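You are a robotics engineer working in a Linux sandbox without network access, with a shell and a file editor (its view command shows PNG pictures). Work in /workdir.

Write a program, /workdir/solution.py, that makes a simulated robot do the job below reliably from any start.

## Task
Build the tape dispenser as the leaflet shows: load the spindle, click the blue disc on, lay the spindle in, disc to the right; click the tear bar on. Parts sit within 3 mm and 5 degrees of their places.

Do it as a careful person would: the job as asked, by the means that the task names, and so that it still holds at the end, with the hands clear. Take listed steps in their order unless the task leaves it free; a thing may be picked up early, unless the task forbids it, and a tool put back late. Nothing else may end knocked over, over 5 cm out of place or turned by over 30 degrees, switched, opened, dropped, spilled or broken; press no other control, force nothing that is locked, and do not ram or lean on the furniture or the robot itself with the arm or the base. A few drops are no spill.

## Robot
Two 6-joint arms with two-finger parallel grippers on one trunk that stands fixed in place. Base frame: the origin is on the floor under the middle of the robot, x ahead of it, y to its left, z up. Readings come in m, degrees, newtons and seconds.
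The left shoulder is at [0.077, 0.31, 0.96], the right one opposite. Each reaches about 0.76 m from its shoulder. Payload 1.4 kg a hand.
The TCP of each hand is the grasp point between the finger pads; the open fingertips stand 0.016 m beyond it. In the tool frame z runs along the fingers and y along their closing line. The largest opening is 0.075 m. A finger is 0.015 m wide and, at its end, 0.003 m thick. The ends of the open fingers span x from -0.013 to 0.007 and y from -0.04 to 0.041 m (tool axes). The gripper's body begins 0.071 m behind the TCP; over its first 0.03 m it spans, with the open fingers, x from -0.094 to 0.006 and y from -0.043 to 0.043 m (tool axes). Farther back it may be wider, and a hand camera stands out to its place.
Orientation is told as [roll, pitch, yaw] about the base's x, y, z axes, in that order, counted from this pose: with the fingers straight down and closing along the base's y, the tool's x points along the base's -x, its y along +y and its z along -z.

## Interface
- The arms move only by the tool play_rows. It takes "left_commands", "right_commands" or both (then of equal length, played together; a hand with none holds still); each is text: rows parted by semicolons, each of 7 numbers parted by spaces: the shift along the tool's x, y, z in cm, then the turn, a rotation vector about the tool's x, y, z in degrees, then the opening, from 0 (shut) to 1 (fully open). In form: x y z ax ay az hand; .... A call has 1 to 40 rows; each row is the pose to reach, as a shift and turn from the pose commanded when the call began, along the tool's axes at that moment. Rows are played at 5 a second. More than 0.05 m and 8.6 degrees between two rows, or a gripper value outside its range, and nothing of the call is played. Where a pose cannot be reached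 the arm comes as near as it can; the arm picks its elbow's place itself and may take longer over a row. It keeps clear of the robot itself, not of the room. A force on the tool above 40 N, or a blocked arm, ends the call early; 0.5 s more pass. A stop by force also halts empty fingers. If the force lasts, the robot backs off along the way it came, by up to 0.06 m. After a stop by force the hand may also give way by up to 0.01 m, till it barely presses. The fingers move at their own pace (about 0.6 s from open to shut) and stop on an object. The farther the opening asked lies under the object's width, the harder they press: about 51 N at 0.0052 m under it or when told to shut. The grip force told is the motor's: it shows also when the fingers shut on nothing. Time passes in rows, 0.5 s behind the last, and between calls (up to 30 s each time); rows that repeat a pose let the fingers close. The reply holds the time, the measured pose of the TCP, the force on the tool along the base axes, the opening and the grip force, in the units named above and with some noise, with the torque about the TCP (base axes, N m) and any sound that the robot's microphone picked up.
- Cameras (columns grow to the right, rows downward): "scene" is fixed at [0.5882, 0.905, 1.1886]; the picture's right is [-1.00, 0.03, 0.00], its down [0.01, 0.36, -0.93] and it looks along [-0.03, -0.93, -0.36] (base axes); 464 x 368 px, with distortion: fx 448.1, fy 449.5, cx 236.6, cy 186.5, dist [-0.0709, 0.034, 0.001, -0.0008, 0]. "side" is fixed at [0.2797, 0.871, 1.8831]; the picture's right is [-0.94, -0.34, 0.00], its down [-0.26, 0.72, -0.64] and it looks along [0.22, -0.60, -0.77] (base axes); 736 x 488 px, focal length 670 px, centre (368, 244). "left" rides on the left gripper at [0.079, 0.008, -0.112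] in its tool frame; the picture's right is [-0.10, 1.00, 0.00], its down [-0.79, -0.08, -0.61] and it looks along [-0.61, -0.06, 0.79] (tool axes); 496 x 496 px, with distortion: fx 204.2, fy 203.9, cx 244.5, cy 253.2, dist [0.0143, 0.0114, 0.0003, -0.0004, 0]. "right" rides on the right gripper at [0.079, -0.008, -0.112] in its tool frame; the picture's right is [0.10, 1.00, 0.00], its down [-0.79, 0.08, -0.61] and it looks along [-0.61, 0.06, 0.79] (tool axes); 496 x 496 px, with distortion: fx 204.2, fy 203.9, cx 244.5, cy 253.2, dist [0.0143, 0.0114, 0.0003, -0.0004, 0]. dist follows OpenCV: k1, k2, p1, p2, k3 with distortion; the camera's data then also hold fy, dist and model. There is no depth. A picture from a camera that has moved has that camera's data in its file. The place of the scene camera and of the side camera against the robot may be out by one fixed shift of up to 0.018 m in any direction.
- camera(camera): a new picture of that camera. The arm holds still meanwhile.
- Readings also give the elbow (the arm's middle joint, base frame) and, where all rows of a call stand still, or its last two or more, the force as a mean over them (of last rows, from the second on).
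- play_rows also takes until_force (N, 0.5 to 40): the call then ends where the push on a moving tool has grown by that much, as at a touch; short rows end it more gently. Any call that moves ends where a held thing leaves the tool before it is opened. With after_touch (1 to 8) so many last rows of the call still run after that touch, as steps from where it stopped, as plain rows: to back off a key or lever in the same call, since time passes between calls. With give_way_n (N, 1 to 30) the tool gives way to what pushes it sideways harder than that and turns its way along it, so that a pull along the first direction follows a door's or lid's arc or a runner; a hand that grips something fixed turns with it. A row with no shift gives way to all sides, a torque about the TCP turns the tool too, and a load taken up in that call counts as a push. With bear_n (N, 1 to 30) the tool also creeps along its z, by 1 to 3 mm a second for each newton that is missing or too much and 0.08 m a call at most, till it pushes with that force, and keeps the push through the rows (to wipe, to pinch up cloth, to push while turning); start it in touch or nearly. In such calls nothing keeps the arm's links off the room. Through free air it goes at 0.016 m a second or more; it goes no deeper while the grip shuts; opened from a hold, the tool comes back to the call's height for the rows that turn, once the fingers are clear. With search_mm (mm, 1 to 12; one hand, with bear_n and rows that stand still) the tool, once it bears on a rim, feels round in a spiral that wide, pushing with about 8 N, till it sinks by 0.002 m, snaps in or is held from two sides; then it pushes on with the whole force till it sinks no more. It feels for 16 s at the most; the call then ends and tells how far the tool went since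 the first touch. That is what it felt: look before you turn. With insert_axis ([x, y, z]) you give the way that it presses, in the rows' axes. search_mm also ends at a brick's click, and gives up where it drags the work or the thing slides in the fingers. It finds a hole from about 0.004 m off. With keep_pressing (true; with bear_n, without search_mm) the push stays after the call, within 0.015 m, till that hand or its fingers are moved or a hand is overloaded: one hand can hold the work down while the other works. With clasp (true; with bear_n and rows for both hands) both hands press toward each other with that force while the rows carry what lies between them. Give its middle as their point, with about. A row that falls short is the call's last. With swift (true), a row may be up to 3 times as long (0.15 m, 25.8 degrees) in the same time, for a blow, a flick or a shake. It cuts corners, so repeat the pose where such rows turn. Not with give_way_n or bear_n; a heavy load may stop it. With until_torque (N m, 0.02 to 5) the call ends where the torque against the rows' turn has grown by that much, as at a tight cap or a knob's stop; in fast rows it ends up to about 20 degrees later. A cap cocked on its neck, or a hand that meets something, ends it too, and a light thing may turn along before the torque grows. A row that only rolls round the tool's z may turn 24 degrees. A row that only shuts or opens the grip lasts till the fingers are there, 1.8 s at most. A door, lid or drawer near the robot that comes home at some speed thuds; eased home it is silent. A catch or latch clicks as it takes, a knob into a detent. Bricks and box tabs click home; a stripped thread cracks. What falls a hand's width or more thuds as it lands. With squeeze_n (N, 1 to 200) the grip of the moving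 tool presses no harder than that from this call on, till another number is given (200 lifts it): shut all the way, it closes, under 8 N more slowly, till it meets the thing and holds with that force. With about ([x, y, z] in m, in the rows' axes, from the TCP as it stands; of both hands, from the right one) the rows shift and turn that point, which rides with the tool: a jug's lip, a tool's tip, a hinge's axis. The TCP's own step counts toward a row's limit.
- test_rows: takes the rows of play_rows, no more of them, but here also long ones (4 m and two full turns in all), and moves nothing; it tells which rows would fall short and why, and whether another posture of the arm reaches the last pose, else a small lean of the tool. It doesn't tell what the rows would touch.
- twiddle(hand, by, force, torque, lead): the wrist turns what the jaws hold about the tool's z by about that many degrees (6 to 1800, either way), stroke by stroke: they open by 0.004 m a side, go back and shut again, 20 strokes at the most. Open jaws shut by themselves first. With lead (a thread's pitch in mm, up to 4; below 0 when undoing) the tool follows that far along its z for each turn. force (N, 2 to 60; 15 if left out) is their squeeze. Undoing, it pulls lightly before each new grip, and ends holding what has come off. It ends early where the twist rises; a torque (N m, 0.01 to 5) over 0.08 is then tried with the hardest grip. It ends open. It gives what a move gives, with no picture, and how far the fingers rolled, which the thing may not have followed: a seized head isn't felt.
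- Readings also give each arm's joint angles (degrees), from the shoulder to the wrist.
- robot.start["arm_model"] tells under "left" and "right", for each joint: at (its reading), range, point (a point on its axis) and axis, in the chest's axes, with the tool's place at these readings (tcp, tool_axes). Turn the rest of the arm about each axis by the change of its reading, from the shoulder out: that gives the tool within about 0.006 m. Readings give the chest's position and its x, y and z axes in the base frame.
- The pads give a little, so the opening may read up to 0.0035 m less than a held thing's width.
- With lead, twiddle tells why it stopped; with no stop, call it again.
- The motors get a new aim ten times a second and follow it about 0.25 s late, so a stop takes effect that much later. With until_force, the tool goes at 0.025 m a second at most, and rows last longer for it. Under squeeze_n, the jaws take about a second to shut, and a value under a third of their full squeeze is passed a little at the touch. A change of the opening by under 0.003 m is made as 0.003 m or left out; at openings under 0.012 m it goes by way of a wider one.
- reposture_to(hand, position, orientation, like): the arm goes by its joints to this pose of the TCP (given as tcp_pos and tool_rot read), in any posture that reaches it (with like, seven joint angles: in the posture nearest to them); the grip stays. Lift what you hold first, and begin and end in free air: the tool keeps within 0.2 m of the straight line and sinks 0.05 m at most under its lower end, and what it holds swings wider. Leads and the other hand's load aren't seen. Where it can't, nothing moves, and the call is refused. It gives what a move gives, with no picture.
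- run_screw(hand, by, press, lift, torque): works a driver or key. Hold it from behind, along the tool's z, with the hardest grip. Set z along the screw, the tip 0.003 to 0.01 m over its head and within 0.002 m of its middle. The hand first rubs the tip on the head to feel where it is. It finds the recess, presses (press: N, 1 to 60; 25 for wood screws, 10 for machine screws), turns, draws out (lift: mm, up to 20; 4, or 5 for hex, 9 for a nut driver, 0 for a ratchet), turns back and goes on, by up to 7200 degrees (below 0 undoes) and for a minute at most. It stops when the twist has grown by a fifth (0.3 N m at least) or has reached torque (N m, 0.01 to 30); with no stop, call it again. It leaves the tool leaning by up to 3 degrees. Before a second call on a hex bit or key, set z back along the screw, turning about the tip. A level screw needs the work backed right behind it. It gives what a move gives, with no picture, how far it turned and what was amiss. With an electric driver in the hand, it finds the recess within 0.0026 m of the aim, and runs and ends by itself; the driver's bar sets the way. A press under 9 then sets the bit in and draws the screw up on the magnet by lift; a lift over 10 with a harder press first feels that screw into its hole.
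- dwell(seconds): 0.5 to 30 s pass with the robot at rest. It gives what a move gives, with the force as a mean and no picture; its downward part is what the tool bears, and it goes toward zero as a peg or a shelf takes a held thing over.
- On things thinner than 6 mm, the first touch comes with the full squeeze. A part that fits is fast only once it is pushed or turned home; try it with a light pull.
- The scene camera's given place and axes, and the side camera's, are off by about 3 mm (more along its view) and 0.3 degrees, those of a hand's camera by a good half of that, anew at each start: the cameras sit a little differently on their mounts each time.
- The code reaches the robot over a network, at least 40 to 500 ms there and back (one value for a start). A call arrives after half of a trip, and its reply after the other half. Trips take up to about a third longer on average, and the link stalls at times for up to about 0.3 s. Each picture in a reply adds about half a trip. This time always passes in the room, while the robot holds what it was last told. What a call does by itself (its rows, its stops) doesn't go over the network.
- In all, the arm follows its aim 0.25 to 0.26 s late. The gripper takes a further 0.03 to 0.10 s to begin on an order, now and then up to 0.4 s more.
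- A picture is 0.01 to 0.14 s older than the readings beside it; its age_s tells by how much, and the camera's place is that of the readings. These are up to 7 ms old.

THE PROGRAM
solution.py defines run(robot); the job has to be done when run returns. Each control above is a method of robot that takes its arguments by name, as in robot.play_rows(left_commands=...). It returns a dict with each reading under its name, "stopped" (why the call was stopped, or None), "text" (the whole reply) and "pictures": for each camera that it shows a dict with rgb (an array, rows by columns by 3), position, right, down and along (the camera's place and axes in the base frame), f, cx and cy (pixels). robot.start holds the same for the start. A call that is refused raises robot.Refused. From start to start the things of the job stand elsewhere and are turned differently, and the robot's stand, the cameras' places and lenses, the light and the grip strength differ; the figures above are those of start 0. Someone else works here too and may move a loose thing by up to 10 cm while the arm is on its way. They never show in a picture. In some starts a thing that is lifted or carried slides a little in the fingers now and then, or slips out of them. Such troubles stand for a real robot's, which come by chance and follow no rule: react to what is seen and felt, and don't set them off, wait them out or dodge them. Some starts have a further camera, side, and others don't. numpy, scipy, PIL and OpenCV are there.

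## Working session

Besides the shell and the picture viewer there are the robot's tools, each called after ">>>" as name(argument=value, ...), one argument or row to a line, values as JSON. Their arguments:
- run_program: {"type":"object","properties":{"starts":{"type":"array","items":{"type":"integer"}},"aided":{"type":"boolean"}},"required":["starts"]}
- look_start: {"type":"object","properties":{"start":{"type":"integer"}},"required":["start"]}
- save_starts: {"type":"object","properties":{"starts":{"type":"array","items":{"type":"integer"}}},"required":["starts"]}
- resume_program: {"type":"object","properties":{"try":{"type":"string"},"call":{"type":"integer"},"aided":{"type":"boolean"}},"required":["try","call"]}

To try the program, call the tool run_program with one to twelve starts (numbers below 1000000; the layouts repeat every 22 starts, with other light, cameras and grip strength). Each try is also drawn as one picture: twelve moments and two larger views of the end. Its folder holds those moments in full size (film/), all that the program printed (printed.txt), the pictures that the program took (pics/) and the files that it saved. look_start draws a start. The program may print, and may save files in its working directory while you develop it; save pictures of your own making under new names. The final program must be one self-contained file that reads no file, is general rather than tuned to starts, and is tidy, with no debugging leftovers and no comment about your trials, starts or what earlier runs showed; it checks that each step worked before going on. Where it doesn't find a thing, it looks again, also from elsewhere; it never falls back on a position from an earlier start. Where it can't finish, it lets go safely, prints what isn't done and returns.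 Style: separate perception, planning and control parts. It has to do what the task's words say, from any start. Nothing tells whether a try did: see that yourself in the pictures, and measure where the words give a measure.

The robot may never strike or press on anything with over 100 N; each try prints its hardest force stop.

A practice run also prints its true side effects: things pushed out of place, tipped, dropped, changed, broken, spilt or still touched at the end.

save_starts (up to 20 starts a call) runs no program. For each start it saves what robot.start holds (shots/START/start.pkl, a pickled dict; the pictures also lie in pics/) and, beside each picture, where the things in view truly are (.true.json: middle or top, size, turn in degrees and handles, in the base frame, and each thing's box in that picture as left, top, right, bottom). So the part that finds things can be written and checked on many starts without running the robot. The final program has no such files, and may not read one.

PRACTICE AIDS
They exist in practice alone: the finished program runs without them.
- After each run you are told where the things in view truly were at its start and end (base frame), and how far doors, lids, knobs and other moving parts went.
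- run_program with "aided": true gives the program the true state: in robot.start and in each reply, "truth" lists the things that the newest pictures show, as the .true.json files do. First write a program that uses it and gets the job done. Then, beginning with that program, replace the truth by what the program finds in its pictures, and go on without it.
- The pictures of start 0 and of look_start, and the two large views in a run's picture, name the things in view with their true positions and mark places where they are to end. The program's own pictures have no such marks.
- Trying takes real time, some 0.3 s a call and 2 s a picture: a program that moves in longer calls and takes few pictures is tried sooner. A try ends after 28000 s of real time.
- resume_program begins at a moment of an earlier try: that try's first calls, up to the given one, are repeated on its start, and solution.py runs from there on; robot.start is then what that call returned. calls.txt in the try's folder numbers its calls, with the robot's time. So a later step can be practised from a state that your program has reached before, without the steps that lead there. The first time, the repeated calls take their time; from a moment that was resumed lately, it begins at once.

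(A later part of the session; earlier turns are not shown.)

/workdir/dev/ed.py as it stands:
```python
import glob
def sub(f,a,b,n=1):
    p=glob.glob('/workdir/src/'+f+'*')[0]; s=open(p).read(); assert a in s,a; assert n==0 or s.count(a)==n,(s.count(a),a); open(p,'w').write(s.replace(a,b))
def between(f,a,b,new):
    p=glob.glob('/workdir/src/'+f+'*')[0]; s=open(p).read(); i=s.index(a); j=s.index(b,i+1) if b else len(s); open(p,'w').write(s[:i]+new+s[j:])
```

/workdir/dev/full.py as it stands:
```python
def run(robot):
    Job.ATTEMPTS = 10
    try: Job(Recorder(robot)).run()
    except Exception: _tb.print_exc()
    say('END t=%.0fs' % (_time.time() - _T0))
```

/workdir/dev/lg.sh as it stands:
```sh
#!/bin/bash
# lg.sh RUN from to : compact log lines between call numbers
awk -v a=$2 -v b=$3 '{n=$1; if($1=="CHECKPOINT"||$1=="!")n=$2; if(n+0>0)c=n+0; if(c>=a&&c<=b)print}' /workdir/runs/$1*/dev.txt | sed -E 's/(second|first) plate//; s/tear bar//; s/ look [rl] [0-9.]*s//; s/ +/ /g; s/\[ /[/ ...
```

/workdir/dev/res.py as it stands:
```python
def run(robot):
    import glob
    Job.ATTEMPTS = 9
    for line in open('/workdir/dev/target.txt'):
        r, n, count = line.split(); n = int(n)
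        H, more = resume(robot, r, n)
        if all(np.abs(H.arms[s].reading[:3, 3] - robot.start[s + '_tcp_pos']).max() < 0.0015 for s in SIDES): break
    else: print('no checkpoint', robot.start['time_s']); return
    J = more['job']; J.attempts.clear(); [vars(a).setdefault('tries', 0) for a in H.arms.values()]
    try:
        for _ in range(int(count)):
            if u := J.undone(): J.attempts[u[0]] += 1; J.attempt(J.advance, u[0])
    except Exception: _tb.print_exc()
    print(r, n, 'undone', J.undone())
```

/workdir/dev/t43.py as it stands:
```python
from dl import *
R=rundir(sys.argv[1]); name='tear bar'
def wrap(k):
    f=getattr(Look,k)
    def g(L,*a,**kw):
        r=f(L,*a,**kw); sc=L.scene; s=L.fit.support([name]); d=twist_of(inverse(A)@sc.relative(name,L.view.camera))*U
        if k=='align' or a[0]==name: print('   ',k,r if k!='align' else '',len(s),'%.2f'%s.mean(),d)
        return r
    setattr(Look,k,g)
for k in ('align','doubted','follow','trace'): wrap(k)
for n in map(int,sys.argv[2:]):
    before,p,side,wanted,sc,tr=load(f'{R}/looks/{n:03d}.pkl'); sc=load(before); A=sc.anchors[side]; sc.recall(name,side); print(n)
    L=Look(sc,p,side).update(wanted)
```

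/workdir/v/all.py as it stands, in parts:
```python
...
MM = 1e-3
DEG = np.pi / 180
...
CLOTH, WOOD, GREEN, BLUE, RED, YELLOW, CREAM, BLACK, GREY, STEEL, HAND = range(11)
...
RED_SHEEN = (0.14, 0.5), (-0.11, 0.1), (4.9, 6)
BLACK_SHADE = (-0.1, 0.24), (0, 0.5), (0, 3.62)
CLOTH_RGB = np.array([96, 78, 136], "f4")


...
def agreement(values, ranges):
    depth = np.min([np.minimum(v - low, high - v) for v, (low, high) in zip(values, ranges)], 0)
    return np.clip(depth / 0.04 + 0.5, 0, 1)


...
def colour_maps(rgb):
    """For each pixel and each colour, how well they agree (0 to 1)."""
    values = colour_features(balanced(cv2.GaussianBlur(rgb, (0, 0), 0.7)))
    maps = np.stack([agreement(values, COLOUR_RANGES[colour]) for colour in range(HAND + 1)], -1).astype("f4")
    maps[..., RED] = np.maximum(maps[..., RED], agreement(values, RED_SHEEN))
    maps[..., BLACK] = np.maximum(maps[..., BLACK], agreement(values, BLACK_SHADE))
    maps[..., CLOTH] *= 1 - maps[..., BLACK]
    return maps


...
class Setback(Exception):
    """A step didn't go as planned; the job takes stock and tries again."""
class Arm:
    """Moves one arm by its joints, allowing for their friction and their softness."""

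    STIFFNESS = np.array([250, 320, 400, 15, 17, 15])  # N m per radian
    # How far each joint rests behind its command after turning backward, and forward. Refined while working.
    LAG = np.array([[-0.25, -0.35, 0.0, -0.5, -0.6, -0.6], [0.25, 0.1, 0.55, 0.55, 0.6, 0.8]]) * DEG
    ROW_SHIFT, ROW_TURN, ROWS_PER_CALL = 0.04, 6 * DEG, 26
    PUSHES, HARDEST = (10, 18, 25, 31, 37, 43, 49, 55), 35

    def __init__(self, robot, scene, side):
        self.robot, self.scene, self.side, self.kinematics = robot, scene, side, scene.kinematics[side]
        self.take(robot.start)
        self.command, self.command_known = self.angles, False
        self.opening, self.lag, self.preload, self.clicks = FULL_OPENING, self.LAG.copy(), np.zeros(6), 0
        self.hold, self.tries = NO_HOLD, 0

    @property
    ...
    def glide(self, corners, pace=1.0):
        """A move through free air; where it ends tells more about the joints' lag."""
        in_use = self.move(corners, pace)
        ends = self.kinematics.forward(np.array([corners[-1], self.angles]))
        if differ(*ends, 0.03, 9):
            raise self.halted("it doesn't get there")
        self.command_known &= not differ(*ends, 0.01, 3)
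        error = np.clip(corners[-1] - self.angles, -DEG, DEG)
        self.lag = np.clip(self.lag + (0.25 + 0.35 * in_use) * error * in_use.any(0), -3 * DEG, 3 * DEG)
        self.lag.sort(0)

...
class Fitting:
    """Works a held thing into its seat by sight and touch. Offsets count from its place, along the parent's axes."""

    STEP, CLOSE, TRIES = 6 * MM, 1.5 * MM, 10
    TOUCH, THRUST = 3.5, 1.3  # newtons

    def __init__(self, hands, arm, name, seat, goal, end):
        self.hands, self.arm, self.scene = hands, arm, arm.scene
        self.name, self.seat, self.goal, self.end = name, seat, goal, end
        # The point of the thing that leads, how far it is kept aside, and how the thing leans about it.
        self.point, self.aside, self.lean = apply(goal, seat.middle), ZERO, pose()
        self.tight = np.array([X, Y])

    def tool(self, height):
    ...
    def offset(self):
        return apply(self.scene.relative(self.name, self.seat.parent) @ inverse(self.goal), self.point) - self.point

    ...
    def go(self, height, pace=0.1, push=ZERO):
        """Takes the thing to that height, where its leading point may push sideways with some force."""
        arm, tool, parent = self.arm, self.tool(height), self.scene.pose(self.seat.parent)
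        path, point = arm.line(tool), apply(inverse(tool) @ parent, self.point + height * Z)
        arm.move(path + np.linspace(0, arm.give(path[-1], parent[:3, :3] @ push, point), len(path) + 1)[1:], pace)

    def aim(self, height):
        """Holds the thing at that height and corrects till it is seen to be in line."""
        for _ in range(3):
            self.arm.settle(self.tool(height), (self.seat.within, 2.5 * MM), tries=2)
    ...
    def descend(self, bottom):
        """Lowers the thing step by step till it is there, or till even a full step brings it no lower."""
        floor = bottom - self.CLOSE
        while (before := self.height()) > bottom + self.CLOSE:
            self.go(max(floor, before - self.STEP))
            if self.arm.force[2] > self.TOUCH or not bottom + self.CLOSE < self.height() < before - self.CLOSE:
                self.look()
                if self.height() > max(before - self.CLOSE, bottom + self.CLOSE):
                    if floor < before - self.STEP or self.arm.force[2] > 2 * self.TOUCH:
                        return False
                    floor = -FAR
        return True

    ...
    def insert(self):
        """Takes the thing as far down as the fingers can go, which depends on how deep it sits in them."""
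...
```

View /workdir/v/a.png

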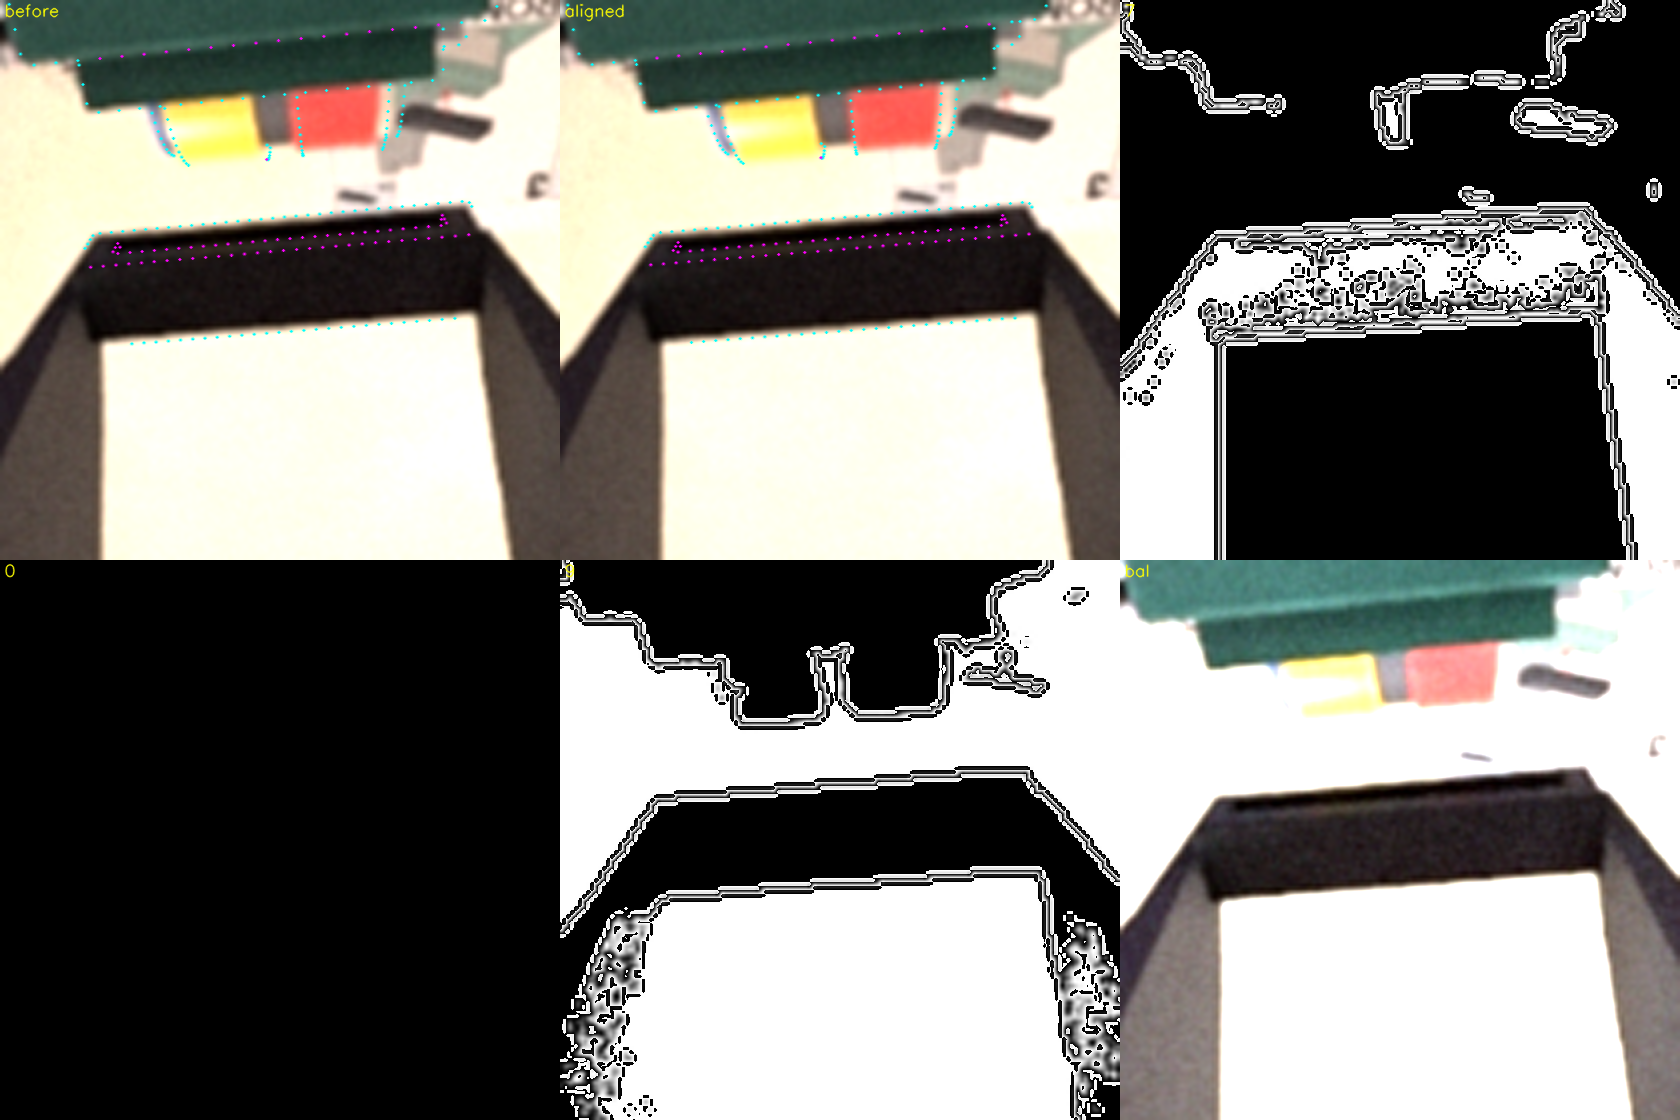

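```bash
cd /workdir && cp -r src m/src_055 && cat > /tmp/e.py <<'E'
import sys; sys.path.insert(0,"/workdir/dev")
from ed import *
sub('d','''BLACK_SHADE = (-0.1, 0.24), (0, 0.5), (0, 3.62)
''','''BLACK_SHADE = (-0.1, 0.24), (0, 0.5), (0, 3.62)
PITCH_DARK = (-0.2, 0.6), (-0.5, 0.6), (0, 3.35)
''')
sub('d','''    maps[..., BLACK] = np.maximum(maps[..., BLACK], agreement(values, BLACK_SHADE))
''','''    maps[..., BLACK] = np.max([maps[..., BLACK], agreement(values, BLACK_SHADE), agreement(values, PITCH_DARK)], 0)
''')
sub('g','''        error = np.clip(corners[-1] - self.angles, -DEG, DEG)
''','''        error = np.clip(corners[-1] - self.angles, -DEG, DEG) * (self.force[2] < 2 * self.TOUCH)
''')
sub('g','''    PUSHES, HARDEST = (10, 18, 25, 31, 37, 43, 49, 55), 35
''','''    TOUCH, PUSHES, HARDEST = 3.5, (10, 18, 25, 31, 37, 43, 49, 55), 35  # newtons
''')
sub('g','''    STEP, CLOSE, TRIES = 6 * MM, 1.5 * MM, 10
    TOUCH, THRUST = 3.5, 1.3  # newtons
''','''    STEP, CLOSE, ASTRAY, TRIES = 6 * MM, 1.5 * MM, 8 * MM, 10
    THRUST = 1.3  # newtons
''')
sub('g','''self.arm.force[2] > self.TOUCH or''','''self.arm.force[2] > Arm.TOUCH or''')
sub('g','''self.arm.force[2] > 2 * self.TOUCH:''','''self.arm.force[2] > 2 * Arm.TOUCH:''')
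sub('g','''len(path) + 1)[1:], pace)

    def aim''','''len(path) + 1)[1:], pace)
        if self.seat.parent != "table" and np.linalg.norm(self.tight @ self.offset()) > self.ASTRAY:
            raise Setback(f"the {self.name} has got beside its seat")

    def aim''')
E
python /tmp/e.py; cd dev; export OMP_NUM_THREADS=1 OPENBLAS_NUM_THREADS=1; python t43.py 055_start1038 338 344; sh lg.sh 055_start1038 338 400 150 | head -70
```

```text
338
    align  65 0.53 [-0.3  -0.06 -0.   -0.23  1.11  0.02]
    doubted False 65 0.53 [-0.3  -0.06 -0.   -0.23  1.11  0.02]
344
    align  56 0.58 [-0.24 -0.01  0.2  -0.08  1.19 -0.01]
    doubted False 56 0.58 [-0.24 -0.01  0.2  -0.08  1.19 -0.01]
338 base 264/0.66 59/0.62 te [-0.1 5.5 -1.7] low 870 tilt 1/16
338 seen off [1.9 1.2 35.6] rot [0.3 -16.1 0.4] F [-0.1 -0.7 1.8]
340 
CROSS [-0. 0. -0. 0. 0. 0.]
344 base 287/0.71 56/0.65 te [-0.7 5.6 -1.3] low 845 tilt 18/10
344 seen off [0.3 3.7 11.9] rot [-10.1 -1.7 0.1] F [3.2 -3.4 -1.4]
345 go 5.9 off [2.7 3. 11.4] rot [-10.6 -1.2 0.1] F [-3.9 2.3 3.5]
346 base 275/0.73 56/0.66 te [-1.1 5.2 -1. ] low 844 tilt 19/11
346 seen off [2.7 3.3 11.3] rot [-10.6 -0.9 -0. ] F [-3.9 2.3 3.5]
347 go 14.3 off [-0.1 3.4 13.7] rot [-10.1 0.1 -0.1] F [1.1 0.2 -3.7]
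349 base 291/0.70 56/0.66 te [-1.4 5.5 -1.4] low 847 tilt 19/10
349 seen off [-0.2 3.9 14. ] rot [-10.1 0.2 -0.1] F [1.9 -1.8 -2.9]
350 go 8.0 off [2.1 3.6 11.7] rot [-10.2 -0.7 0.2] F [0. 0.4 3.2]
351 go 5.7 off [2.2 3.2 11.3] rot [-10.5 -1. 0.1] F [-3.1 2.3 4.8]
352 base 274/0.72 56/0.66 te [-1.2 5. -0.9] low 844 tilt 18/10
352 seen off [2.6 3.6 11.2] rot [-10.5 -1.3 0.2] F [-3.1 2.3 4.8]
353 go 14.2 off [-0.2 3.7 13.4] rot [-10.1 0.2 -0.1] F [0.2 -0.1 -3.6]
356 base 284/0.72 56/0.62 te [-1. 5.6 -1.1] low 846 tilt 19/10
356 seen off [-1.8 4.7 12.9] rot [-9.9 0.2 0.1] F [-0.3 -0.4 -3. ]
357 go 6.9 off [1.7 2.4 11.6] rot [-10.4 -0.7 -0.1] F [-1.4 0.4 3.9]
358 base 278/0.72 56/0.62 te [-1.4 5.8 -1.1] low 844 tilt 19/10
358 seen off [2. 2.8 11.6] rot [-10.3 -0.8 -0. ] F [-1.4 0.4 3.9]
359 go 14.6 off [0.1 2.4 15.8] rot [-10.6 -0.3 -0.2] F [2.1 -1.5 -3. ]
361 base 297/0.71 56/0.66 te [-1. 5.6 -1.3] low 847 tilt 19/10
361 seen off [1. 5. 14.9] rot [-10.3 -0.1 0.2] F [-2.2 1.5 -0.4]
362 go 8.9 off [2.4 3.5 11.6] rot [-10.3 -0.7 0.2] F [0.2 0.6 2.6]
363 go 5.6 off [3.6 3.2 11. ] rot [-10.2 -1. -0.2] F [-1.5 0.1 3.7]
364 base 275/0.72 56/0.65 te [-1.4 5.6 -1.4] low 844 tilt 18/10
364 seen off [4.1 3.2 10.9] rot [-10.1 -1. -0.3] F [-1.5 0.1 3.7]
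365 go 13.9 off [1.2 3.7 13.9] rot [-9.9 0.1 -0.1] F [0.6 0.1 -3.7]
367 base 279/0.72 56/0.66 te [-0.8 5.6 -0.9] low 845 tilt 19/10
367 seen off [-2.8 3.8 12.5] rot [-9.9 0. 0.1] F [2.9 -2.1 -2. ]
368 go 6.5 off [0.8 1.2 12. ] rot [-10.8 -1.1 0. ] F [-0.4 0. 3.6]
369 base 279/0.73 56/0.62 te [-1.5 5.9 -0.8] low 845 tilt 19/10
369 seen off [1.1 1.7 12.1] rot [-10.6 -1.1 0.2] F [-0.4 0. 3.6]
370 go 15.1 off [-0.5 2.3 16.2] rot [-10.3 -0.2 -0.1] F [0.5 -0.4 -3.2]
373 base 302/0.70 56/0.64 te [-0.7 6. -1. ] low 848 tilt 19/10
373 seen off [2.2 3.8 15.6] rot [-10.1 -0.4 -0.1] F [-0.3 -0.4 -2.9]
374 go 9.6 off [3.4 3.3 12.4] rot [-10.2 -0.4 -0.1] F [0. 0.2 2.2]
375 go 6.4 off [4. 3. 11.] rot [-10.4 -0.7 -0.1] F [-1.4 1.3 2. ]
376 base 273/0.72 56/0.65 te [-0.5 5.4 -1.4] low 844 tilt 19/10
376 seen off [4.2 2.6 10.8] rot [-10.4 -0.7 -0.1] F [-1.4 1.3 2. ]
377 go 4.8 off [4.5 2.9 10.5] rot [-10.5 -0.9 -0.1] F [-1.5 1.6 3.7]
378 base 271/0.73 56/0.69 te [-1. 6.2 -1. ] low 843 tilt 19/10
378 seen off [4.7 2.9 10.4] rot [-10.5 -0.9 -0. ] F [-1.5 1.6 3.7]
379 go 13.4 off [1.9 4.9 14.4] rot [-10.1 -0.1 0.2] F [0.5 -0.2 -3.6]
381 base 284/0.71 56/0.66 te [-1.1 5.4 -1. ] low 846 tilt 19/10
381 seen off [-2.6 4.1 13.6] rot [-10.1 0.3 0.2] F [3.6 -2.2 -2.5]
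382 go 7.6 off [-0.5 3.5 12. ] rot [-10.4 -0.8 0.1] F [-0.3 0.2 3.7]
383 base 281/0.71 56/0.64 te [-0.8 5.2 -0.8] low 845 tilt 18/10
383 seen off [-0.7 3.5 12.2] rot [-10.3 -1. 0.1] F [-0.3 0.2 3.7]
384 go 15.2 off [-3. 3.3 15.1] rot [-10. -0.1 -0.3] F [0.5 0.1 -3.5]
386 base 304/0.70 56/0.65 te [-1. 6.2 -0.8] low 849 tilt 19/10
386 seen off [2.2 3.8 16.5] rot [-10. 0.1 -0.2] F [-3. 2.2 0.8]
387 go 10.5 off [3.3 4.7 11.3] rot [-9.8 -0.2 0. ] F [-0.1 0.1 1.7]
388 go 5.3 off [4.9 2.8 8.4] rot [-10.4 -0.7 -0.1] F [0.2 0.1 2.8]
389 go 2.4 off [4.8 3. 6.1] rot [-10.4 -0.8 -0.1] F [-0.1 -0.2 4.6]
390 base 255/0.72 46/0.55 te [-0.6 6. -1.3] low 839 tilt 19/10
390 seen off [5.2 3.1 5.7] rot [-10.5 0. -0. ] F [-0.1 -0.2 4.6]
391 go 1.5 off [5.6 3.6 5.9] rot [-10.4 -0.7 0.2] F [-0.6 0.4 3.5]
392 base 239/0.73 46/0.59 te [-0.6 6.2 -1.3] low 839 tilt 18/10
392 seen off [5.4 3.1 5.6] rot [-10.3 -0.9 -0.1] F [-0.6 0.4 3.5]
393 go -0.4 off [6.2 4.5 5.9] rot [-10.3 -1.2 0.3] F [-3. 1.5 7. ]
394 base 240/0.72 45/0.59 te [-0.7 6.3 -1.2] low 839 tilt 18/10
394 seen off [5.5 3. 5.6] rot [-10.1 -1.3 0.1] F [-3. 1.5 7. ]
395 go 8.6 off [4.1 0.5 7.4] rot [-10.8 -0.3 -0.6] F [9.4 -2.2 -11.4]
398 base 281/0.72 56/0.65 te [-0.8 5.5 -1. ] low 844 tilt 17/10
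398 seen off [1.2 3.3 11.5] rot [-10.1 -1.2 -0.2] F [1.4 -0.3 -2.5]
```

```bash
cd /workdir && cat dev/res.py dev/build.sh; cat dev/target.txt; ls runs/055_start1038/*.pkl runs/055_start1038/ | head -30 | tr '\n' ' '; cat dev/sum.sh dev/sb.sh
```

```text
def run(robot):
    import glob
    Job.ATTEMPTS = 9
    for line in open('/workdir/dev/target.txt'):
        r, n, count = line.split(); n = int(n)
        H, more = resume(robot, r, n)
        if all(np.abs(H.arms[s].reading[:3, 3] - robot.start[s + '_tcp_pos']).max() < 0.0015 for s in SIDES): break
    else: print('no checkpoint', robot.start['time_s']); return
    J = more['job']; J.attempts.clear(); [vars(a).setdefault('tries', 0) for a in H.arms.values()]
    try:
        for _ in range(int(count)):
            if u := J.undone(): J.attempts[u[0]] += 1; J.attempt(J.advance, u[0])
    except Exception: _tb.print_exc()
    print(r, n, 'undone', J.undone())
#!/bin/bash
cd /workdir; cat src/*.py ${1:+dev/harness.py dev/$1} > solution.py; python -m py_compile solution.py
051_start1023 275 2
051_start1022 287 4
050_start1022 69 5
runs/055_start1038/ck_022.pkl runs/055_start1038/ck_052.pkl runs/055_start1038/ck_092.pkl runs/055_start1038/ck_128.pkl runs/055_start1038/ck_156.pkl runs/055_start1038/ck_181.pkl runs/055_start1038/ck_208.pkl runs/055_start1038/ck_217.pkl runs/055_start1038/ck_250.pkl runs/055_start1038/ck_288.pkl runs/055_start1038/ck_320.pkl runs/055_start1038/ck_426.pkl runs/055_start1038/ck_435.pkl runs/055_start1038/ck_441.pkl runs/055_start1038/ck_448.pkl runs/055_start1038/ck_453.pkl runs/055_start1038/ck_459.pkl runs/055_start1038/ck_465.pkl runs/055_start1038/ck_471.pkl  runs/055_start1038/: calls.txt ck_022.pkl ck_052.pkl ck_092.pkl ck_128.pkl ck_156.pkl ck_181.pkl ck_208.pkl ck_217.pkl #!/bin/bash
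for R in /workdir/runs/$1*; do echo "== $R"; grep -v '^Setback' $R/printed.txt | tail -8 | cut -c1-100; grep -E 'CHECKPOINT|PLAN|SETBACK|CROSS|INSPECT|  ! |END|REFUSED' $R/dev.txt | sed -e 's/CHECKPOINT /#/; s/STEP //; s/ sd \[.*//; s/INSPECT /I /; s/  */ /g; s/ t=[0-9]*s//; s/PLAN //; s/cost //; s/pitch /p/; s/ w /w/; s/ (the readings.*//; s/; the commanded.*//; s/\[ /[/' | awk '/^#/{printf "\n"} {printf "%s | ", $0}' | cut -c1-${2:-260}; echo; done
#!/bin/bash
# sb.sh RUN : setbacks and notable slips per start
for R in /workdir/runs/$1*; do echo "== ${R##*/} $(tail -1 $R/printed.txt | cut -c1-60) $(grep END $R/dev.txt)"; grep -E 'CHECKPOINT|SETBACK|CROSS|REFUSED' $R/dev.txt | sed -e 's/CHECKPOINT /#/; s/STEP //; s/ t=[0-9]*s//; s/  */ /g; s/\[ /[/; s/ (the readings.*//; s/; the commanded.*//' | awk '/^#/{c=$0; next} /^CROSS/{x=$2; sub(/\[/,"",x); if (x*x+$4*$4>4) print "   " c " " $0; next} {print "   " c " " $0}' | cut -c1-130; done
```

```bash
cd /workdir && dev/build.sh full.py
```

```text
(no output)
```

>>> run_program(
  starts=[1045,1046,1047,1048,1049,1050,1051,1052,1053,1054,1055,1060],
  aided=true,
)

```text
start 1045: the program ran to its end; ended at 637 s after 322 calls; force stops 0; side effects: none; picture: runs/056_start1045/film.png
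truly, at the start (base frame, m): dispenser base middle [0.469, -0.09, 0.798], turned -86.0 degrees; side plate middle [0.485, -0.242, 0.804], turned -90.0 degrees; side plate middle [0.485, -0.298, 0.804], turned -90.0 degrees; tape spindle middle [0.391, 0.107, 0.827], turned -92.0 degrees; red tape roll middle [0.339, 0.271, 0.771], turned -163.0 degrees; yellow tape roll middle [0.539, 0.263, 0.776], turned 77.0 degrees; spacer ring middle [0.516, 0.103, 0.771], turned -92.0 degrees; blue end disc middle [0.395, -0.27, 0.773], turned -90.0 degrees; tear bar middle [0.289, -0.292, 0.764], turned 148.0 degrees; side plate board middle [0.415, -0.27, 0.762], turned -90.0 degrees; tape roll board middle [0.453, 0.165, 0.772], turned -92.0 degrees
truly, at the end (base frame, m): dispenser base middle [0.469, -0.09, 0.798], turned -86.0 degrees; side plate middle [0.507, -0.137, 0.808], turned -86.0 degrees; side plate middle [0.5, -0.039, 0.808], turned -86.0 degrees; tape spindle middle [0.503, -0.089, 0.837], turned -176.0 degrees; red tape roll middle [0.502, -0.072, 0.837], turned 4.0 degrees; yellow tape roll middle [0.504, -0.106, 0.837], turned 4.0 degrees; spacer ring middle [0.503, -0.089, 0.837], turned -176.0 degrees; blue end disc middle [0.506, -0.126, 0.837], turned -176.0 degrees; tear bar middle [0.381, -0.096, 0.846], turned -85.0 degrees; side plate board middle [0.415, -0.27, 0.762], turned -90.0 degrees
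Setback: the left arm was halted: stopped in row 6 (left hand): the held thing left the tool; the commanded pose is now the measured one
The tape dispenser is built.

start 1046: the program ran to its end; ended at 822 s after 430 calls; force stops 0; side effects: none; picture: runs/056_start1046/film.png
truly, at the start (base frame, m): dispenser base middle [0.474, 0.025, 0.798], turned 78.0 degrees; side plate middle [0.552, -0.136, 0.804], turned -91.0 degrees; side plate middle [0.55, -0.192, 0.804], turned -91.0 degrees; tape spindle middle [0.433, 0.199, 0.827], turned -89.0 degrees; red tape roll middle [0.391, 0.317, 0.776], turned -106.0 degrees; yellow tape roll middle [0.573, 0.381, 0.774], turned -4.0 degrees; spacer ring middle [0.558, 0.202, 0.771], turned -89.0 degrees; blue end disc middle [0.461, -0.162, 0.773], turned -91.0 degrees; tear bar middle [0.392, -0.245, 0.764], turned -92.0 degrees; tape roll board middle [0.492, 0.261, 0.772], turned -89.0 degrees; side plate board middle [0.481, -0.162, 0.762], turned -91.0 degrees
truly, at the end (base frame, m): dispenser base middle [0.474, 0.025, 0.798], turned 78.0 degrees; side plate middle [0.45, 0.079, 0.808], turned -101.0 degrees; side plate middle [0.43, -0.015, 0.808], turned -102.0 degrees; tape spindle middle [0.44, 0.032, 0.837], turned -12.0 degrees; red tape roll middle [0.436, 0.015, 0.837], turned -12.0 degrees; yellow tape roll middle [0.443, 0.049, 0.837], turned -12.0 degrees; spacer ring middle [0.439, 0.032, 0.837], turned -12.0 degrees; blue end disc middle [0.447, 0.068, 0.837], turned -12.0 degrees; tear bar middle [0.56, 0.007, 0.846], turned -102.0 degrees; tape roll board middle [0.492, 0.26, 0.772], turned -89.0 degrees
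Setback: the tear bar has moved
The tape dispenser is built.

start 1047: the program ran to its end; ended at 773 s after 366 calls; force stops 0; side effects: none; picture: runs/056_start1047/film.png
truly, at the start (base frame, m): dispenser base middle [0.528, 0.022, 0.798], turned -109.0 degrees; side plate middle [0.535, -0.142, 0.804], turned -90.0 degrees; side plate middle [0.535, -0.198, 0.804], turned -90.0 degrees; tape spindle middle [0.44, 0.2, 0.827], turned -90.0 degrees; red tape roll middle [0.36, 0.328, 0.768], turned -134.0 degrees; yellow tape roll middle [0.517, 0.352, 0.774], turned 58.0 degrees; spacer ring middle [0.565, 0.2, 0.771], turned -90.0 degrees; blue end disc middle [0.445, -0.17, 0.773], turned -90.0 degrees; tear bar middle [0.347, -0.208, 0.765], turned 168.0 degrees; tape roll board middle [0.5, 0.26, 0.772], turned -90.0 degrees; side plate board middle [0.465, -0.17, 0.762], turned -90.0 degrees
truly, at the end (base frame, m): dispenser base middle [0.528, 0.022, 0.798], turned -109.0 degrees; side plate middle [0.547, -0.035, 0.808], turned -109.0 degrees; side plate middle [0.577, 0.057, 0.808], turned -109.0 degrees; tape spindle middle [0.562, 0.011, 0.837], turned 161.0 degrees; red tape roll middle [0.568, 0.027, 0.837], turned 161.0 degrees; yellow tape roll middle [0.557, -0.005, 0.837], turned -19.0 degrees; spacer ring middle [0.562, 0.011, 0.837], turned 161.0 degrees; blue end disc middle [0.551, -0.024, 0.837], turned -19.0 degrees; tear bar middle [0.445, 0.05, 0.846], turned -108.0 degrees; tape roll board middle [0.5, 0.26, 0.772], turned -90.0 degrees
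Setback: the tear bar has got beside its seat
The tape dispenser is built.

start 1048: the program ran to its end; ended at 556 s after 309 calls; force stops 0; side effects: none; picture: runs/056_start1048/film.png
truly, at the start (base frame, m): dispenser base middle [0.452, -0.024, 0.798], turned -83.0 degrees; side plate middle [0.485, -0.192, 0.804], turned -90.0 degrees; side plate middle [0.485, -0.248, 0.804], turned -90.0 degrees; tape spindle middle [0.39, 0.15, 0.827], turned -90.0 degrees; red tape roll middle [0.359, 0.317, 0.771], turned 44.0 degrees; yellow tape roll middle [0.512, 0.34, 0.772], turned -163.0 degrees; spacer ring middle [0.515, 0.15, 0.771], turned -90.0 degrees; blue end disc middle [0.378, -0.283, 0.768], turned -7.0 degrees; tear bar middle [0.325, -0.178, 0.765], turned -94.0 degrees; tape roll board middle [0.45, 0.21, 0.772], turned -90.0 degrees; side plate board middle [0.415, -0.22, 0.762], turned -90.0 degrees
truly, at the end (base frame, m): dispenser base middle [0.452, -0.024, 0.798], turned -83.0 degrees; side plate middle [0.493, -0.067, 0.808], turned -83.0 degrees; side plate middle [0.481, 0.028, 0.808], turned -83.0 degrees; tape spindle middle [0.487, -0.019, 0.837], turned -173.0 degrees; red tape roll middle [0.485, -0.002, 0.837], turned -173.0 degrees; yellow tape roll middle [0.489, -0.036, 0.837], turned 7.0 degrees; spacer ring middle [0.487, -0.019, 0.837], turned -173.0 degrees; blue end disc middle [0.491, -0.056, 0.837], turned 7.0 degrees; tear bar middle [0.365, -0.035, 0.846], turned -83.0 degrees; side plate board middle [0.415, -0.22, 0.762], turned -90.0 degrees; tape roll board middle [0.45, 0.209, 0.772], turned -90.0 degrees
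Setback: the disc has moved
The tape dispenser is built.

start 1049: the program ran to its end; ended at 647 s after 335 calls; force stops 0; side effects: none; picture: runs/056_start1049/film.png
truly, at the start (base frame, m): dispenser base middle [0.457, -0.067, 0.798], turned 95.0 degrees; side plate middle [0.478, -0.236, 0.804], turned -89.0 degrees; side plate middle [0.479, -0.292, 0.804], turned -89.0 degrees; tape spindle middle [0.336, 0.085, 0.827], turned -113.0 degrees; red tape roll middle [0.305, 0.239, 0.768], turned -147.0 degrees; yellow tape roll middle [0.471, 0.251, 0.774], turned 173.0 degrees; spacer ring middle [0.509, 0.099, 0.771], turned -92.0 degrees; blue end disc middle [0.388, -0.266, 0.773], turned -89.0 degrees; tear bar middle [0.302, -0.347, 0.765], turned 78.0 degrees; side plate board middle [0.408, -0.265, 0.762], turned -89.0 degrees; tape roll board middle [0.446, 0.161, 0.772], turned -92.0 degrees
truly, at the end (base frame, m): dispenser base middle [0.457, -0.067, 0.798], turned 95.0 degrees; side plate middle [0.417, -0.021, 0.808], turned -84.0 degrees; side plate middle [0.426, -0.119, 0.808], turned -85.0 degrees; tape spindle middle [0.421, -0.069, 0.838], turned 5.0 degrees; red tape roll middle [0.422, -0.086, 0.837], turned 5.0 degrees; yellow tape roll middle [0.419, -0.052, 0.837], turned 6.0 degrees; spacer ring middle [0.42, -0.069, 0.837], turned 5.0 degrees; blue end disc middle [0.417, -0.033, 0.837], turned -174.0 degrees; tear bar middle [0.544, -0.058, 0.846], turned -84.0 degrees; side plate board middle [0.408, -0.265, 0.762], turned -89.0 degrees
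The tape dispenser is built.

start 1050: the program ran to its end; ended at 581 s after 300 calls; force stops 0; side effects: none; picture: runs/056_start1050/film.png
truly, at the start (base frame, m): dispenser base middle [0.555, 0.074, 0.798], turned -104.0 degrees; side plate middle [0.537, -0.086, 0.804], turned -90.0 degrees; side plate middle [0.537, -0.142, 0.804], turned -90.0 degrees; tape spindle middle [0.44, 0.25, 0.827], turned -90.0 degrees; red tape roll middle [0.405, 0.448, 0.771], turned -59.0 degrees; yellow tape roll middle [0.588, 0.436, 0.772], turned 14.0 degrees; spacer ring middle [0.565, 0.25, 0.771], turned -90.0 degrees; blue end disc middle [0.447, -0.114, 0.773], turned -90.0 degrees; tear bar middle [0.34, -0.152, 0.764], turned 165.0 degrees; tape roll board middle [0.5, 0.31, 0.772], turned -90.0 degrees; side plate board middle [0.467, -0.114, 0.762], turned -90.0 degrees
truly, at the end (base frame, m): dispenser base middle [0.555, 0.074, 0.798], turned -104.0 degrees; side plate middle [0.601, 0.113, 0.808], turned -104.0 degrees; side plate middle [0.577, 0.019, 0.808], turned -104.0 degrees; tape spindle middle [0.588, 0.065, 0.837], turned 166.0 degrees; red tape roll middle [0.593, 0.081, 0.837], turned 166.0 degrees; yellow tape roll middle [0.584, 0.049, 0.837], turned -14.0 degrees; spacer ring middle [0.588, 0.065, 0.837], turned 166.0 degrees; blue end disc middle [0.579, 0.029, 0.837], turned 166.0 degrees; tear bar middle [0.469, 0.096, 0.846], turned -105.0 degrees; tape roll board middle [0.5, 0.31, 0.772], turned -90.0 degrees
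The tape dispenser is built.

start 1051: the program ran to its end; ended at 628 s after 355 calls; force stops 0; side effects: none; picture: runs/056_start1051/film.png
truly, at the start (base frame, m): dispenser base middle [0.513, -0.044, 0.798], turned -92.0 degrees; side plate middle [0.485, -0.192, 0.804], turned -90.0 degrees; side plate middle [0.485, -0.248, 0.804], turned -90.0 degrees; tape spindle middle [0.336, 0.124, 0.827], turned 97.0 degrees; red tape roll middle [0.368, 0.361, 0.771], turned -88.0 degrees; yellow tape roll middle [0.514, 0.325, 0.773], turned -41.0 degrees; spacer ring middle [0.516, 0.151, 0.771], turned -92.0 degrees; blue end disc middle [0.395, -0.22, 0.773], turned -90.0 degrees; tear bar middle [0.316, -0.294, 0.765], turned -85.0 degrees; tape roll board middle [0.453, 0.213, 0.772], turned -92.0 degrees; side plate board middle [0.415, -0.22, 0.762], turned -90.0 degrees
truly, at the end (base frame, m): dispenser base middle [0.513, -0.044, 0.798], turned -92.0 degrees; side plate middle [0.546, -0.094, 0.808], turned -92.0 degrees; side plate middle [0.549, 0.004, 0.808], turned -92.0 degrees; tape spindle middle [0.548, -0.046, 0.837], turned -2.0 degrees; red tape roll middle [0.548, -0.028, 0.837], turned 178.0 degrees; yellow tape roll middle [0.548, -0.062, 0.837], turned 178.0 degrees; spacer ring middle [0.548, -0.045, 0.837], turned 178.0 degrees; blue end disc middle [0.547, -0.082, 0.837], turned 178.0 degrees; tear bar middle [0.425, -0.042, 0.846], turned 89.0 degrees; side plate board middle [0.415, -0.22, 0.762], turned -90.0 degrees; tape roll board middle [0.453, 0.214, 0.772], turned -92.0 degrees
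The tape dispenser is built.

start 1052: the program ran to its end; ended at 678 s after 350 calls; force stops 0; side effects: none; picture: runs/056_start1052/film.png
truly, at the start (base frame, m): dispenser base middle [0.567, 0.003, 0.798], turned -96.0 degrees; side plate middle [0.535, -0.142, 0.804], turned -90.0 degrees; side plate middle [0.535, -0.198, 0.804], turned -90.0 degrees; tape spindle middle [0.421, 0.157, 0.827], turned 8.0 degrees; red tape roll middle [0.374, 0.28, 0.771], turned -95.0 degrees; yellow tape roll middle [0.553, 0.406, 0.771], turned 72.0 degrees; spacer ring middle [0.565, 0.2, 0.771], turned -90.0 degrees; blue end disc middle [0.445, -0.17, 0.773], turned -90.0 degrees; tear bar middle [0.369, -0.239, 0.765], turned 106.0 degrees; side plate board middle [0.465, -0.17, 0.762], turned -90.0 degrees; tape roll board middle [0.5, 0.26, 0.772], turned -90.0 degrees
truly, at the end (base frame, m): dispenser base middle [0.567, 0.003, 0.798], turned -96.0 degrees; side plate middle [0.596, -0.049, 0.808], turned -96.0 degrees; side plate middle [0.607, 0.048, 0.808], turned -96.0 degrees; tape spindle middle [0.602, -0.001, 0.837], turned -6.0 degrees; red tape roll middle [0.605, 0.016, 0.837], turned 174.0 degrees; yellow tape roll middle [0.6, -0.018, 0.837], turned -6.0 degrees; spacer ring middle [0.602, -0.001, 0.837], turned 174.0 degrees; blue end disc middle [0.598, -0.038, 0.837], turned 174.0 degrees; tear bar middle [0.48, 0.013, 0.846], turned 83.0 degrees; tape roll board middle [0.5, 0.26, 0.772], turned -90.0 degrees
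The tape dispenser is built.

start 1053: the program ran to its end; ended at 649 s after 318 calls; force stops 0; side effects: none; picture: runs/056_start1053/film.png
truly, at the start (base frame, m): dispenser base middle [0.475, -0.131, 0.798], turned -90.0 degrees; side plate middle [0.435, -0.292, 0.804], turned -90.0 degrees; side plate middle [0.435, -0.348, 0.804], turned -90.0 degrees; tape spindle middle [0.311, 0.054, 0.827], turned -92.0 degrees; red tape roll middle [0.309, 0.262, 0.771], turned 20.0 degrees; yellow tape roll middle [0.441, 0.169, 0.778], turned -92.0 degrees; spacer ring middle [0.436, 0.049, 0.771], turned -92.0 degrees; blue end disc middle [0.345, -0.32, 0.773], turned -90.0 degrees; tear bar middle [0.236, -0.319, 0.764], turned 145.0 degrees; side plate board middle [0.365, -0.32, 0.762], turned -90.0 degrees; tape roll board middle [0.373, 0.111, 0.772], turned -92.0 degrees
truly, at the end (base frame, m): dispenser base middle [0.475, -0.131, 0.798], turned -90.0 degrees; side plate middle [0.51, -0.082, 0.808], turned -90.0 degrees; side plate middle [0.511, -0.179, 0.808], turned -90.0 degrees; tape spindle middle [0.51, -0.131, 0.837], turned -179.0 degrees; red tape roll middle [0.51, -0.114, 0.837], turned -179.0 degrees; yellow tape roll middle [0.511, -0.148, 0.837], turned -179.0 degrees; spacer ring middle [0.51, -0.131, 0.837], turned -179.0 degrees; blue end disc middle [0.511, -0.167, 0.837], turned -179.0 degrees; tear bar middle [0.387, -0.131, 0.846], turned 90.0 degrees; side plate board middle [0.365, -0.32, 0.762], turned -90.0 degrees
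Setback: the left arm was halted: stopped in row 10 (left hand): the held thing left the tool; the commanded pose is now the measured one
The tape dispenser is built.

start 1054: the program ran to its end; ended at 936 s after 422 calls; force stops 0; side effects: none; picture: runs/056_start1054/film.png
truly, at the start (base frame, m): dispenser base middle [0.453, -0.121, 0.798], turned -76.0 degrees; side plate middle [0.535, -0.292, 0.804], turned -90.0 degrees; side plate middle [0.535, -0.348, 0.804], turned -90.0 degrees; tape spindle middle [0.39, 0.051, 0.827], turned -70.0 degrees; red tape roll middle [0.355, 0.204, 0.767], turned -175.0 degrees; yellow tape roll middle [0.587, 0.194, 0.776], turned 135.0 degrees; spacer ring middle [0.565, 0.05, 0.771], turned -90.0 degrees; blue end disc middle [0.445, -0.32, 0.773], turned -90.0 degrees; tear bar middle [0.52, -0.224, 0.759], turned 172.0 degrees; side plate board middle [0.465, -0.32, 0.762], turned -90.0 degrees; tape roll board middle [0.5, 0.11, 0.772], turned -90.0 degrees
truly, at the end (base frame, m): dispenser base middle [0.453, -0.121, 0.798], turned -76.0 degrees; side plate middle [0.499, -0.16, 0.808], turned -76.0 degrees; side plate middle [0.476, -0.066, 0.808], turned -76.0 degrees; tape spindle middle [0.487, -0.114, 0.837], turned -166.0 degrees; red tape roll middle [0.483, -0.097, 0.837], turned 14.0 degrees; yellow tape roll middle [0.491, -0.13, 0.837], turned 14.0 degrees; spacer ring middle [0.487, -0.114, 0.837], turned -166.0 degrees; blue end disc middle [0.496, -0.149, 0.837], turned -166.0 degrees; tear bar middle [0.368, -0.142, 0.846], turned 104.0 degrees; side plate board middle [0.465, -0.32, 0.762], turned -90.0 degrees
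Setback: the tear bar has moved
The tape dispenser is built.

start 1055: the program ran to its end; ended at 1082 s after 483 calls; force stops 0; side effects: none; picture: runs/056_start1055/film.png
truly, at the start (base frame, m): dispenser base middle [0.473, 0.038, 0.798], turned -81.0 degrees; side plate middle [0.435, -0.142, 0.804], turned -90.0 degrees; side plate middle [0.435, -0.198, 0.804], turned -90.0 degrees; tape spindle middle [0.283, 0.16, 0.827], turned -99.0 degrees; red tape roll middle [0.293, 0.296, 0.774], turned 117.0 degrees; yellow tape roll middle [0.475, 0.403, 0.771], turned -28.0 degrees; spacer ring middle [0.465, 0.2, 0.771], turned -90.0 degrees; blue end disc middle [0.256, -0.222, 0.765], turned 146.0 degrees; tear bar middle [0.237, -0.082, 0.759], turned -147.0 degrees; side plate board middle [0.365, -0.17, 0.762], turned -90.0 degrees; tape roll board middle [0.4, 0.26, 0.772], turned -90.0 degrees
truly, at the end (base frame, m): dispenser base middle [0.473, 0.038, 0.798], turned -81.0 degrees; side plate middle [0.516, -0.004, 0.808], turned -81.0 degrees; side plate middle [0.5, 0.092, 0.808], turned -81.0 degrees; tape spindle middle [0.508, 0.044, 0.837], turned -171.0 degrees; red tape roll middle [0.506, 0.06, 0.837], turned 9.0 degrees; yellow tape roll middle [0.511, 0.026, 0.837], turned -171.0 degrees; spacer ring middle [0.508, 0.043, 0.837], turned -171.0 degrees; blue end disc middle [0.514, 0.007, 0.837], turned -171.0 degrees; tear bar middle [0.386, 0.024, 0.846], turned 99.0 degrees; tape roll board middle [0.4, 0.26, 0.772], turned -90.0 degrees; side plate board middle [0.365, -0.17, 0.762], turned -90.0 degrees
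Setback: the second plate sticks on its way in
Setback: the second plate sticks on its way in
The tape dispenser is built.

start 1060: the program ran to its end; ended at 753 s after 388 calls; force stops 0; side effects: none; picture: runs/056_start1060/film.png
truly, at the start (base frame, m): dispenser base middle [0.545, 0.021, 0.798], turned -93.0 degrees; side plate middle [0.485, -0.142, 0.804], turned -90.0 degrees; side plate middle [0.485, -0.198, 0.804], turned -90.0 degrees; tape spindle middle [0.338, 0.157, 0.827], turned 161.0 degrees; red tape roll middle [0.326, 0.336, 0.771], turned -140.0 degrees; yellow tape roll middle [0.524, 0.396, 0.772], turned 93.0 degrees; spacer ring middle [0.515, 0.2, 0.771], turned -90.0 degrees; blue end disc middle [0.395, -0.17, 0.773], turned -90.0 degrees; tear bar middle [0.273, -0.184, 0.759], turned -80.0 degrees; side plate board middle [0.415, -0.17, 0.762], turned -90.0 degrees; tape roll board middle [0.45, 0.26, 0.772], turned -90.0 degrees
truly, at the end (base frame, m): dispenser base middle [0.545, 0.021, 0.798], turned -93.0 degrees; side plate middle [0.576, -0.029, 0.808], turned -93.0 degrees; side plate middle [0.583, 0.068, 0.808], turned -93.0 degrees; tape spindle middle [0.579, 0.019, 0.837], turned 176.0 degrees; red tape roll middle [0.58, 0.036, 0.837], turned -4.0 degrees; yellow tape roll middle [0.578, 0.002, 0.837], turned -4.0 degrees; spacer ring middle [0.58, 0.019, 0.837], turned 176.0 degrees; blue end disc middle [0.577, -0.018, 0.837], turned 176.0 degrees; tear bar middle [0.457, 0.026, 0.846], turned 87.0 degrees; tape roll board middle [0.45, 0.26, 0.772], turned -90.0 degrees; side plate board middle [0.415, -0.17, 0.762], turned -90.0 degrees
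The tape dispenser is built.
```

```bash
cd /workdir && cp -r src m/src_056 && dev/sb.sh 056 && grep -n "SETBACK" runs/056_start1047/dev.txt runs/056_start1055/dev.txt | cut -c1-140
```

```text
== 056_start1045 The tape dispenser is built. END t=1185s
   #95 red roll #0 SETBACK the left arm was halted: stopped in row 6 (left hand): the held thing left the tool
   #241 notches #0 CROSS [2.4 1. 1.2 -0.5 -0.1 0.1]
   #274 ridge #0 CROSS [-0. -0. 2.6 -9.4 -0. 0.1]
== 056_start1046 The tape dispenser is built. END t=1549s
   #260 ridge #0 SETBACK the tear bar has moved
== 056_start1047 The tape dispenser is built. END t=1436s
   #295 ridge #0 SETBACK the tear bar has got beside its seat
== 056_start1048 The tape dispenser is built. END t=1022s
   #22 left slot #0 CROSS [4. -0.2 -4.9 -0.1 -3.1 0.1]
   #178 boss #0 SETBACK the disc has moved
   #221 notches #0 CROSS [1.8 3.5 1.1 0.6 -0.4 0.5]
== 056_start1049 The tape dispenser is built. END t=1179s
   #57 left slot #0 CROSS [0. -0.3 -3.5 -0.2 -0.5 0.2]
   #94 right slot #0 CROSS [2.7 -0.2 -1.4 -0.2 -3. 0.2]
   #250 notches #0 CROSS [0.5 -0.7 2.1 0.4 -0.1 0.2]
== 056_start1050 The tape dispenser is built. END t=1056s
   #65 right slot #0 CROSS [-1.8 -0.1 -2. -0.1 1.1 0. ]
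== 056_start1051 The tape dispenser is built. END t=1176s
   #101 right slot #0 CROSS [3.1 -0.2 -1.4 -0.2 -3.7 0.1]
   #269 notches #0 CROSS [1.5 0. 1.6 0.5 -0.1 -0.1]
== 056_start1052 The tape dispenser is built. END t=1207s
   #256 notches #0 CROSS [2.3 1.6 1. 1.2 -0.5 -0.7]
== 056_start1053 The tape dispenser is built. END t=1203s
   #100 red roll #0 SETBACK the left arm was halted: stopped in row 10 (left hand): the held thing left the tool
   #238 notches #0 CROSS [1.5 2.1 1.9 0.2 0.2 0.1]
== 056_start1054 The tape dispenser is built. END t=1636s
   #63 left slot #0 CROSS [5.2 -0.1 -6.5 -0.1 -4.3 0.1]
   #102 right slot #0 CROSS [5. -0.2 -0.8 -0.1 -4.6 0.2]
   #264 notches #0 CROSS [-1.2 1. 1.7 -0.3 0.9 -0. ]
   #307 ridge #1 SETBACK the tear bar has moved
== 056_start1055 The tape dispenser is built. END t=1896s
   #78 left slot #0 SETBACK the second plate sticks on its way in
   #118 left slot #1 SETBACK the second plate sticks on its way in
   #326 notches #0 CROSS [2.3 0.6 1.3 0.6 -0.7 -0.1]
== 056_start1060 The tape dispenser is built. END t=1341s
   #251 notches #0 CROSS [1. -1.3 3.7 -0.5 0.3 0.6]
runs/056_start1047/dev.txt:224:SETBACK the tear bar has got beside its seat
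runs/056_start1055/dev.txt:85:SETBACK the second plate sticks on its way in
runs/056_start1055/dev.txt:111:SETBACK the second plate sticks on its way in
```

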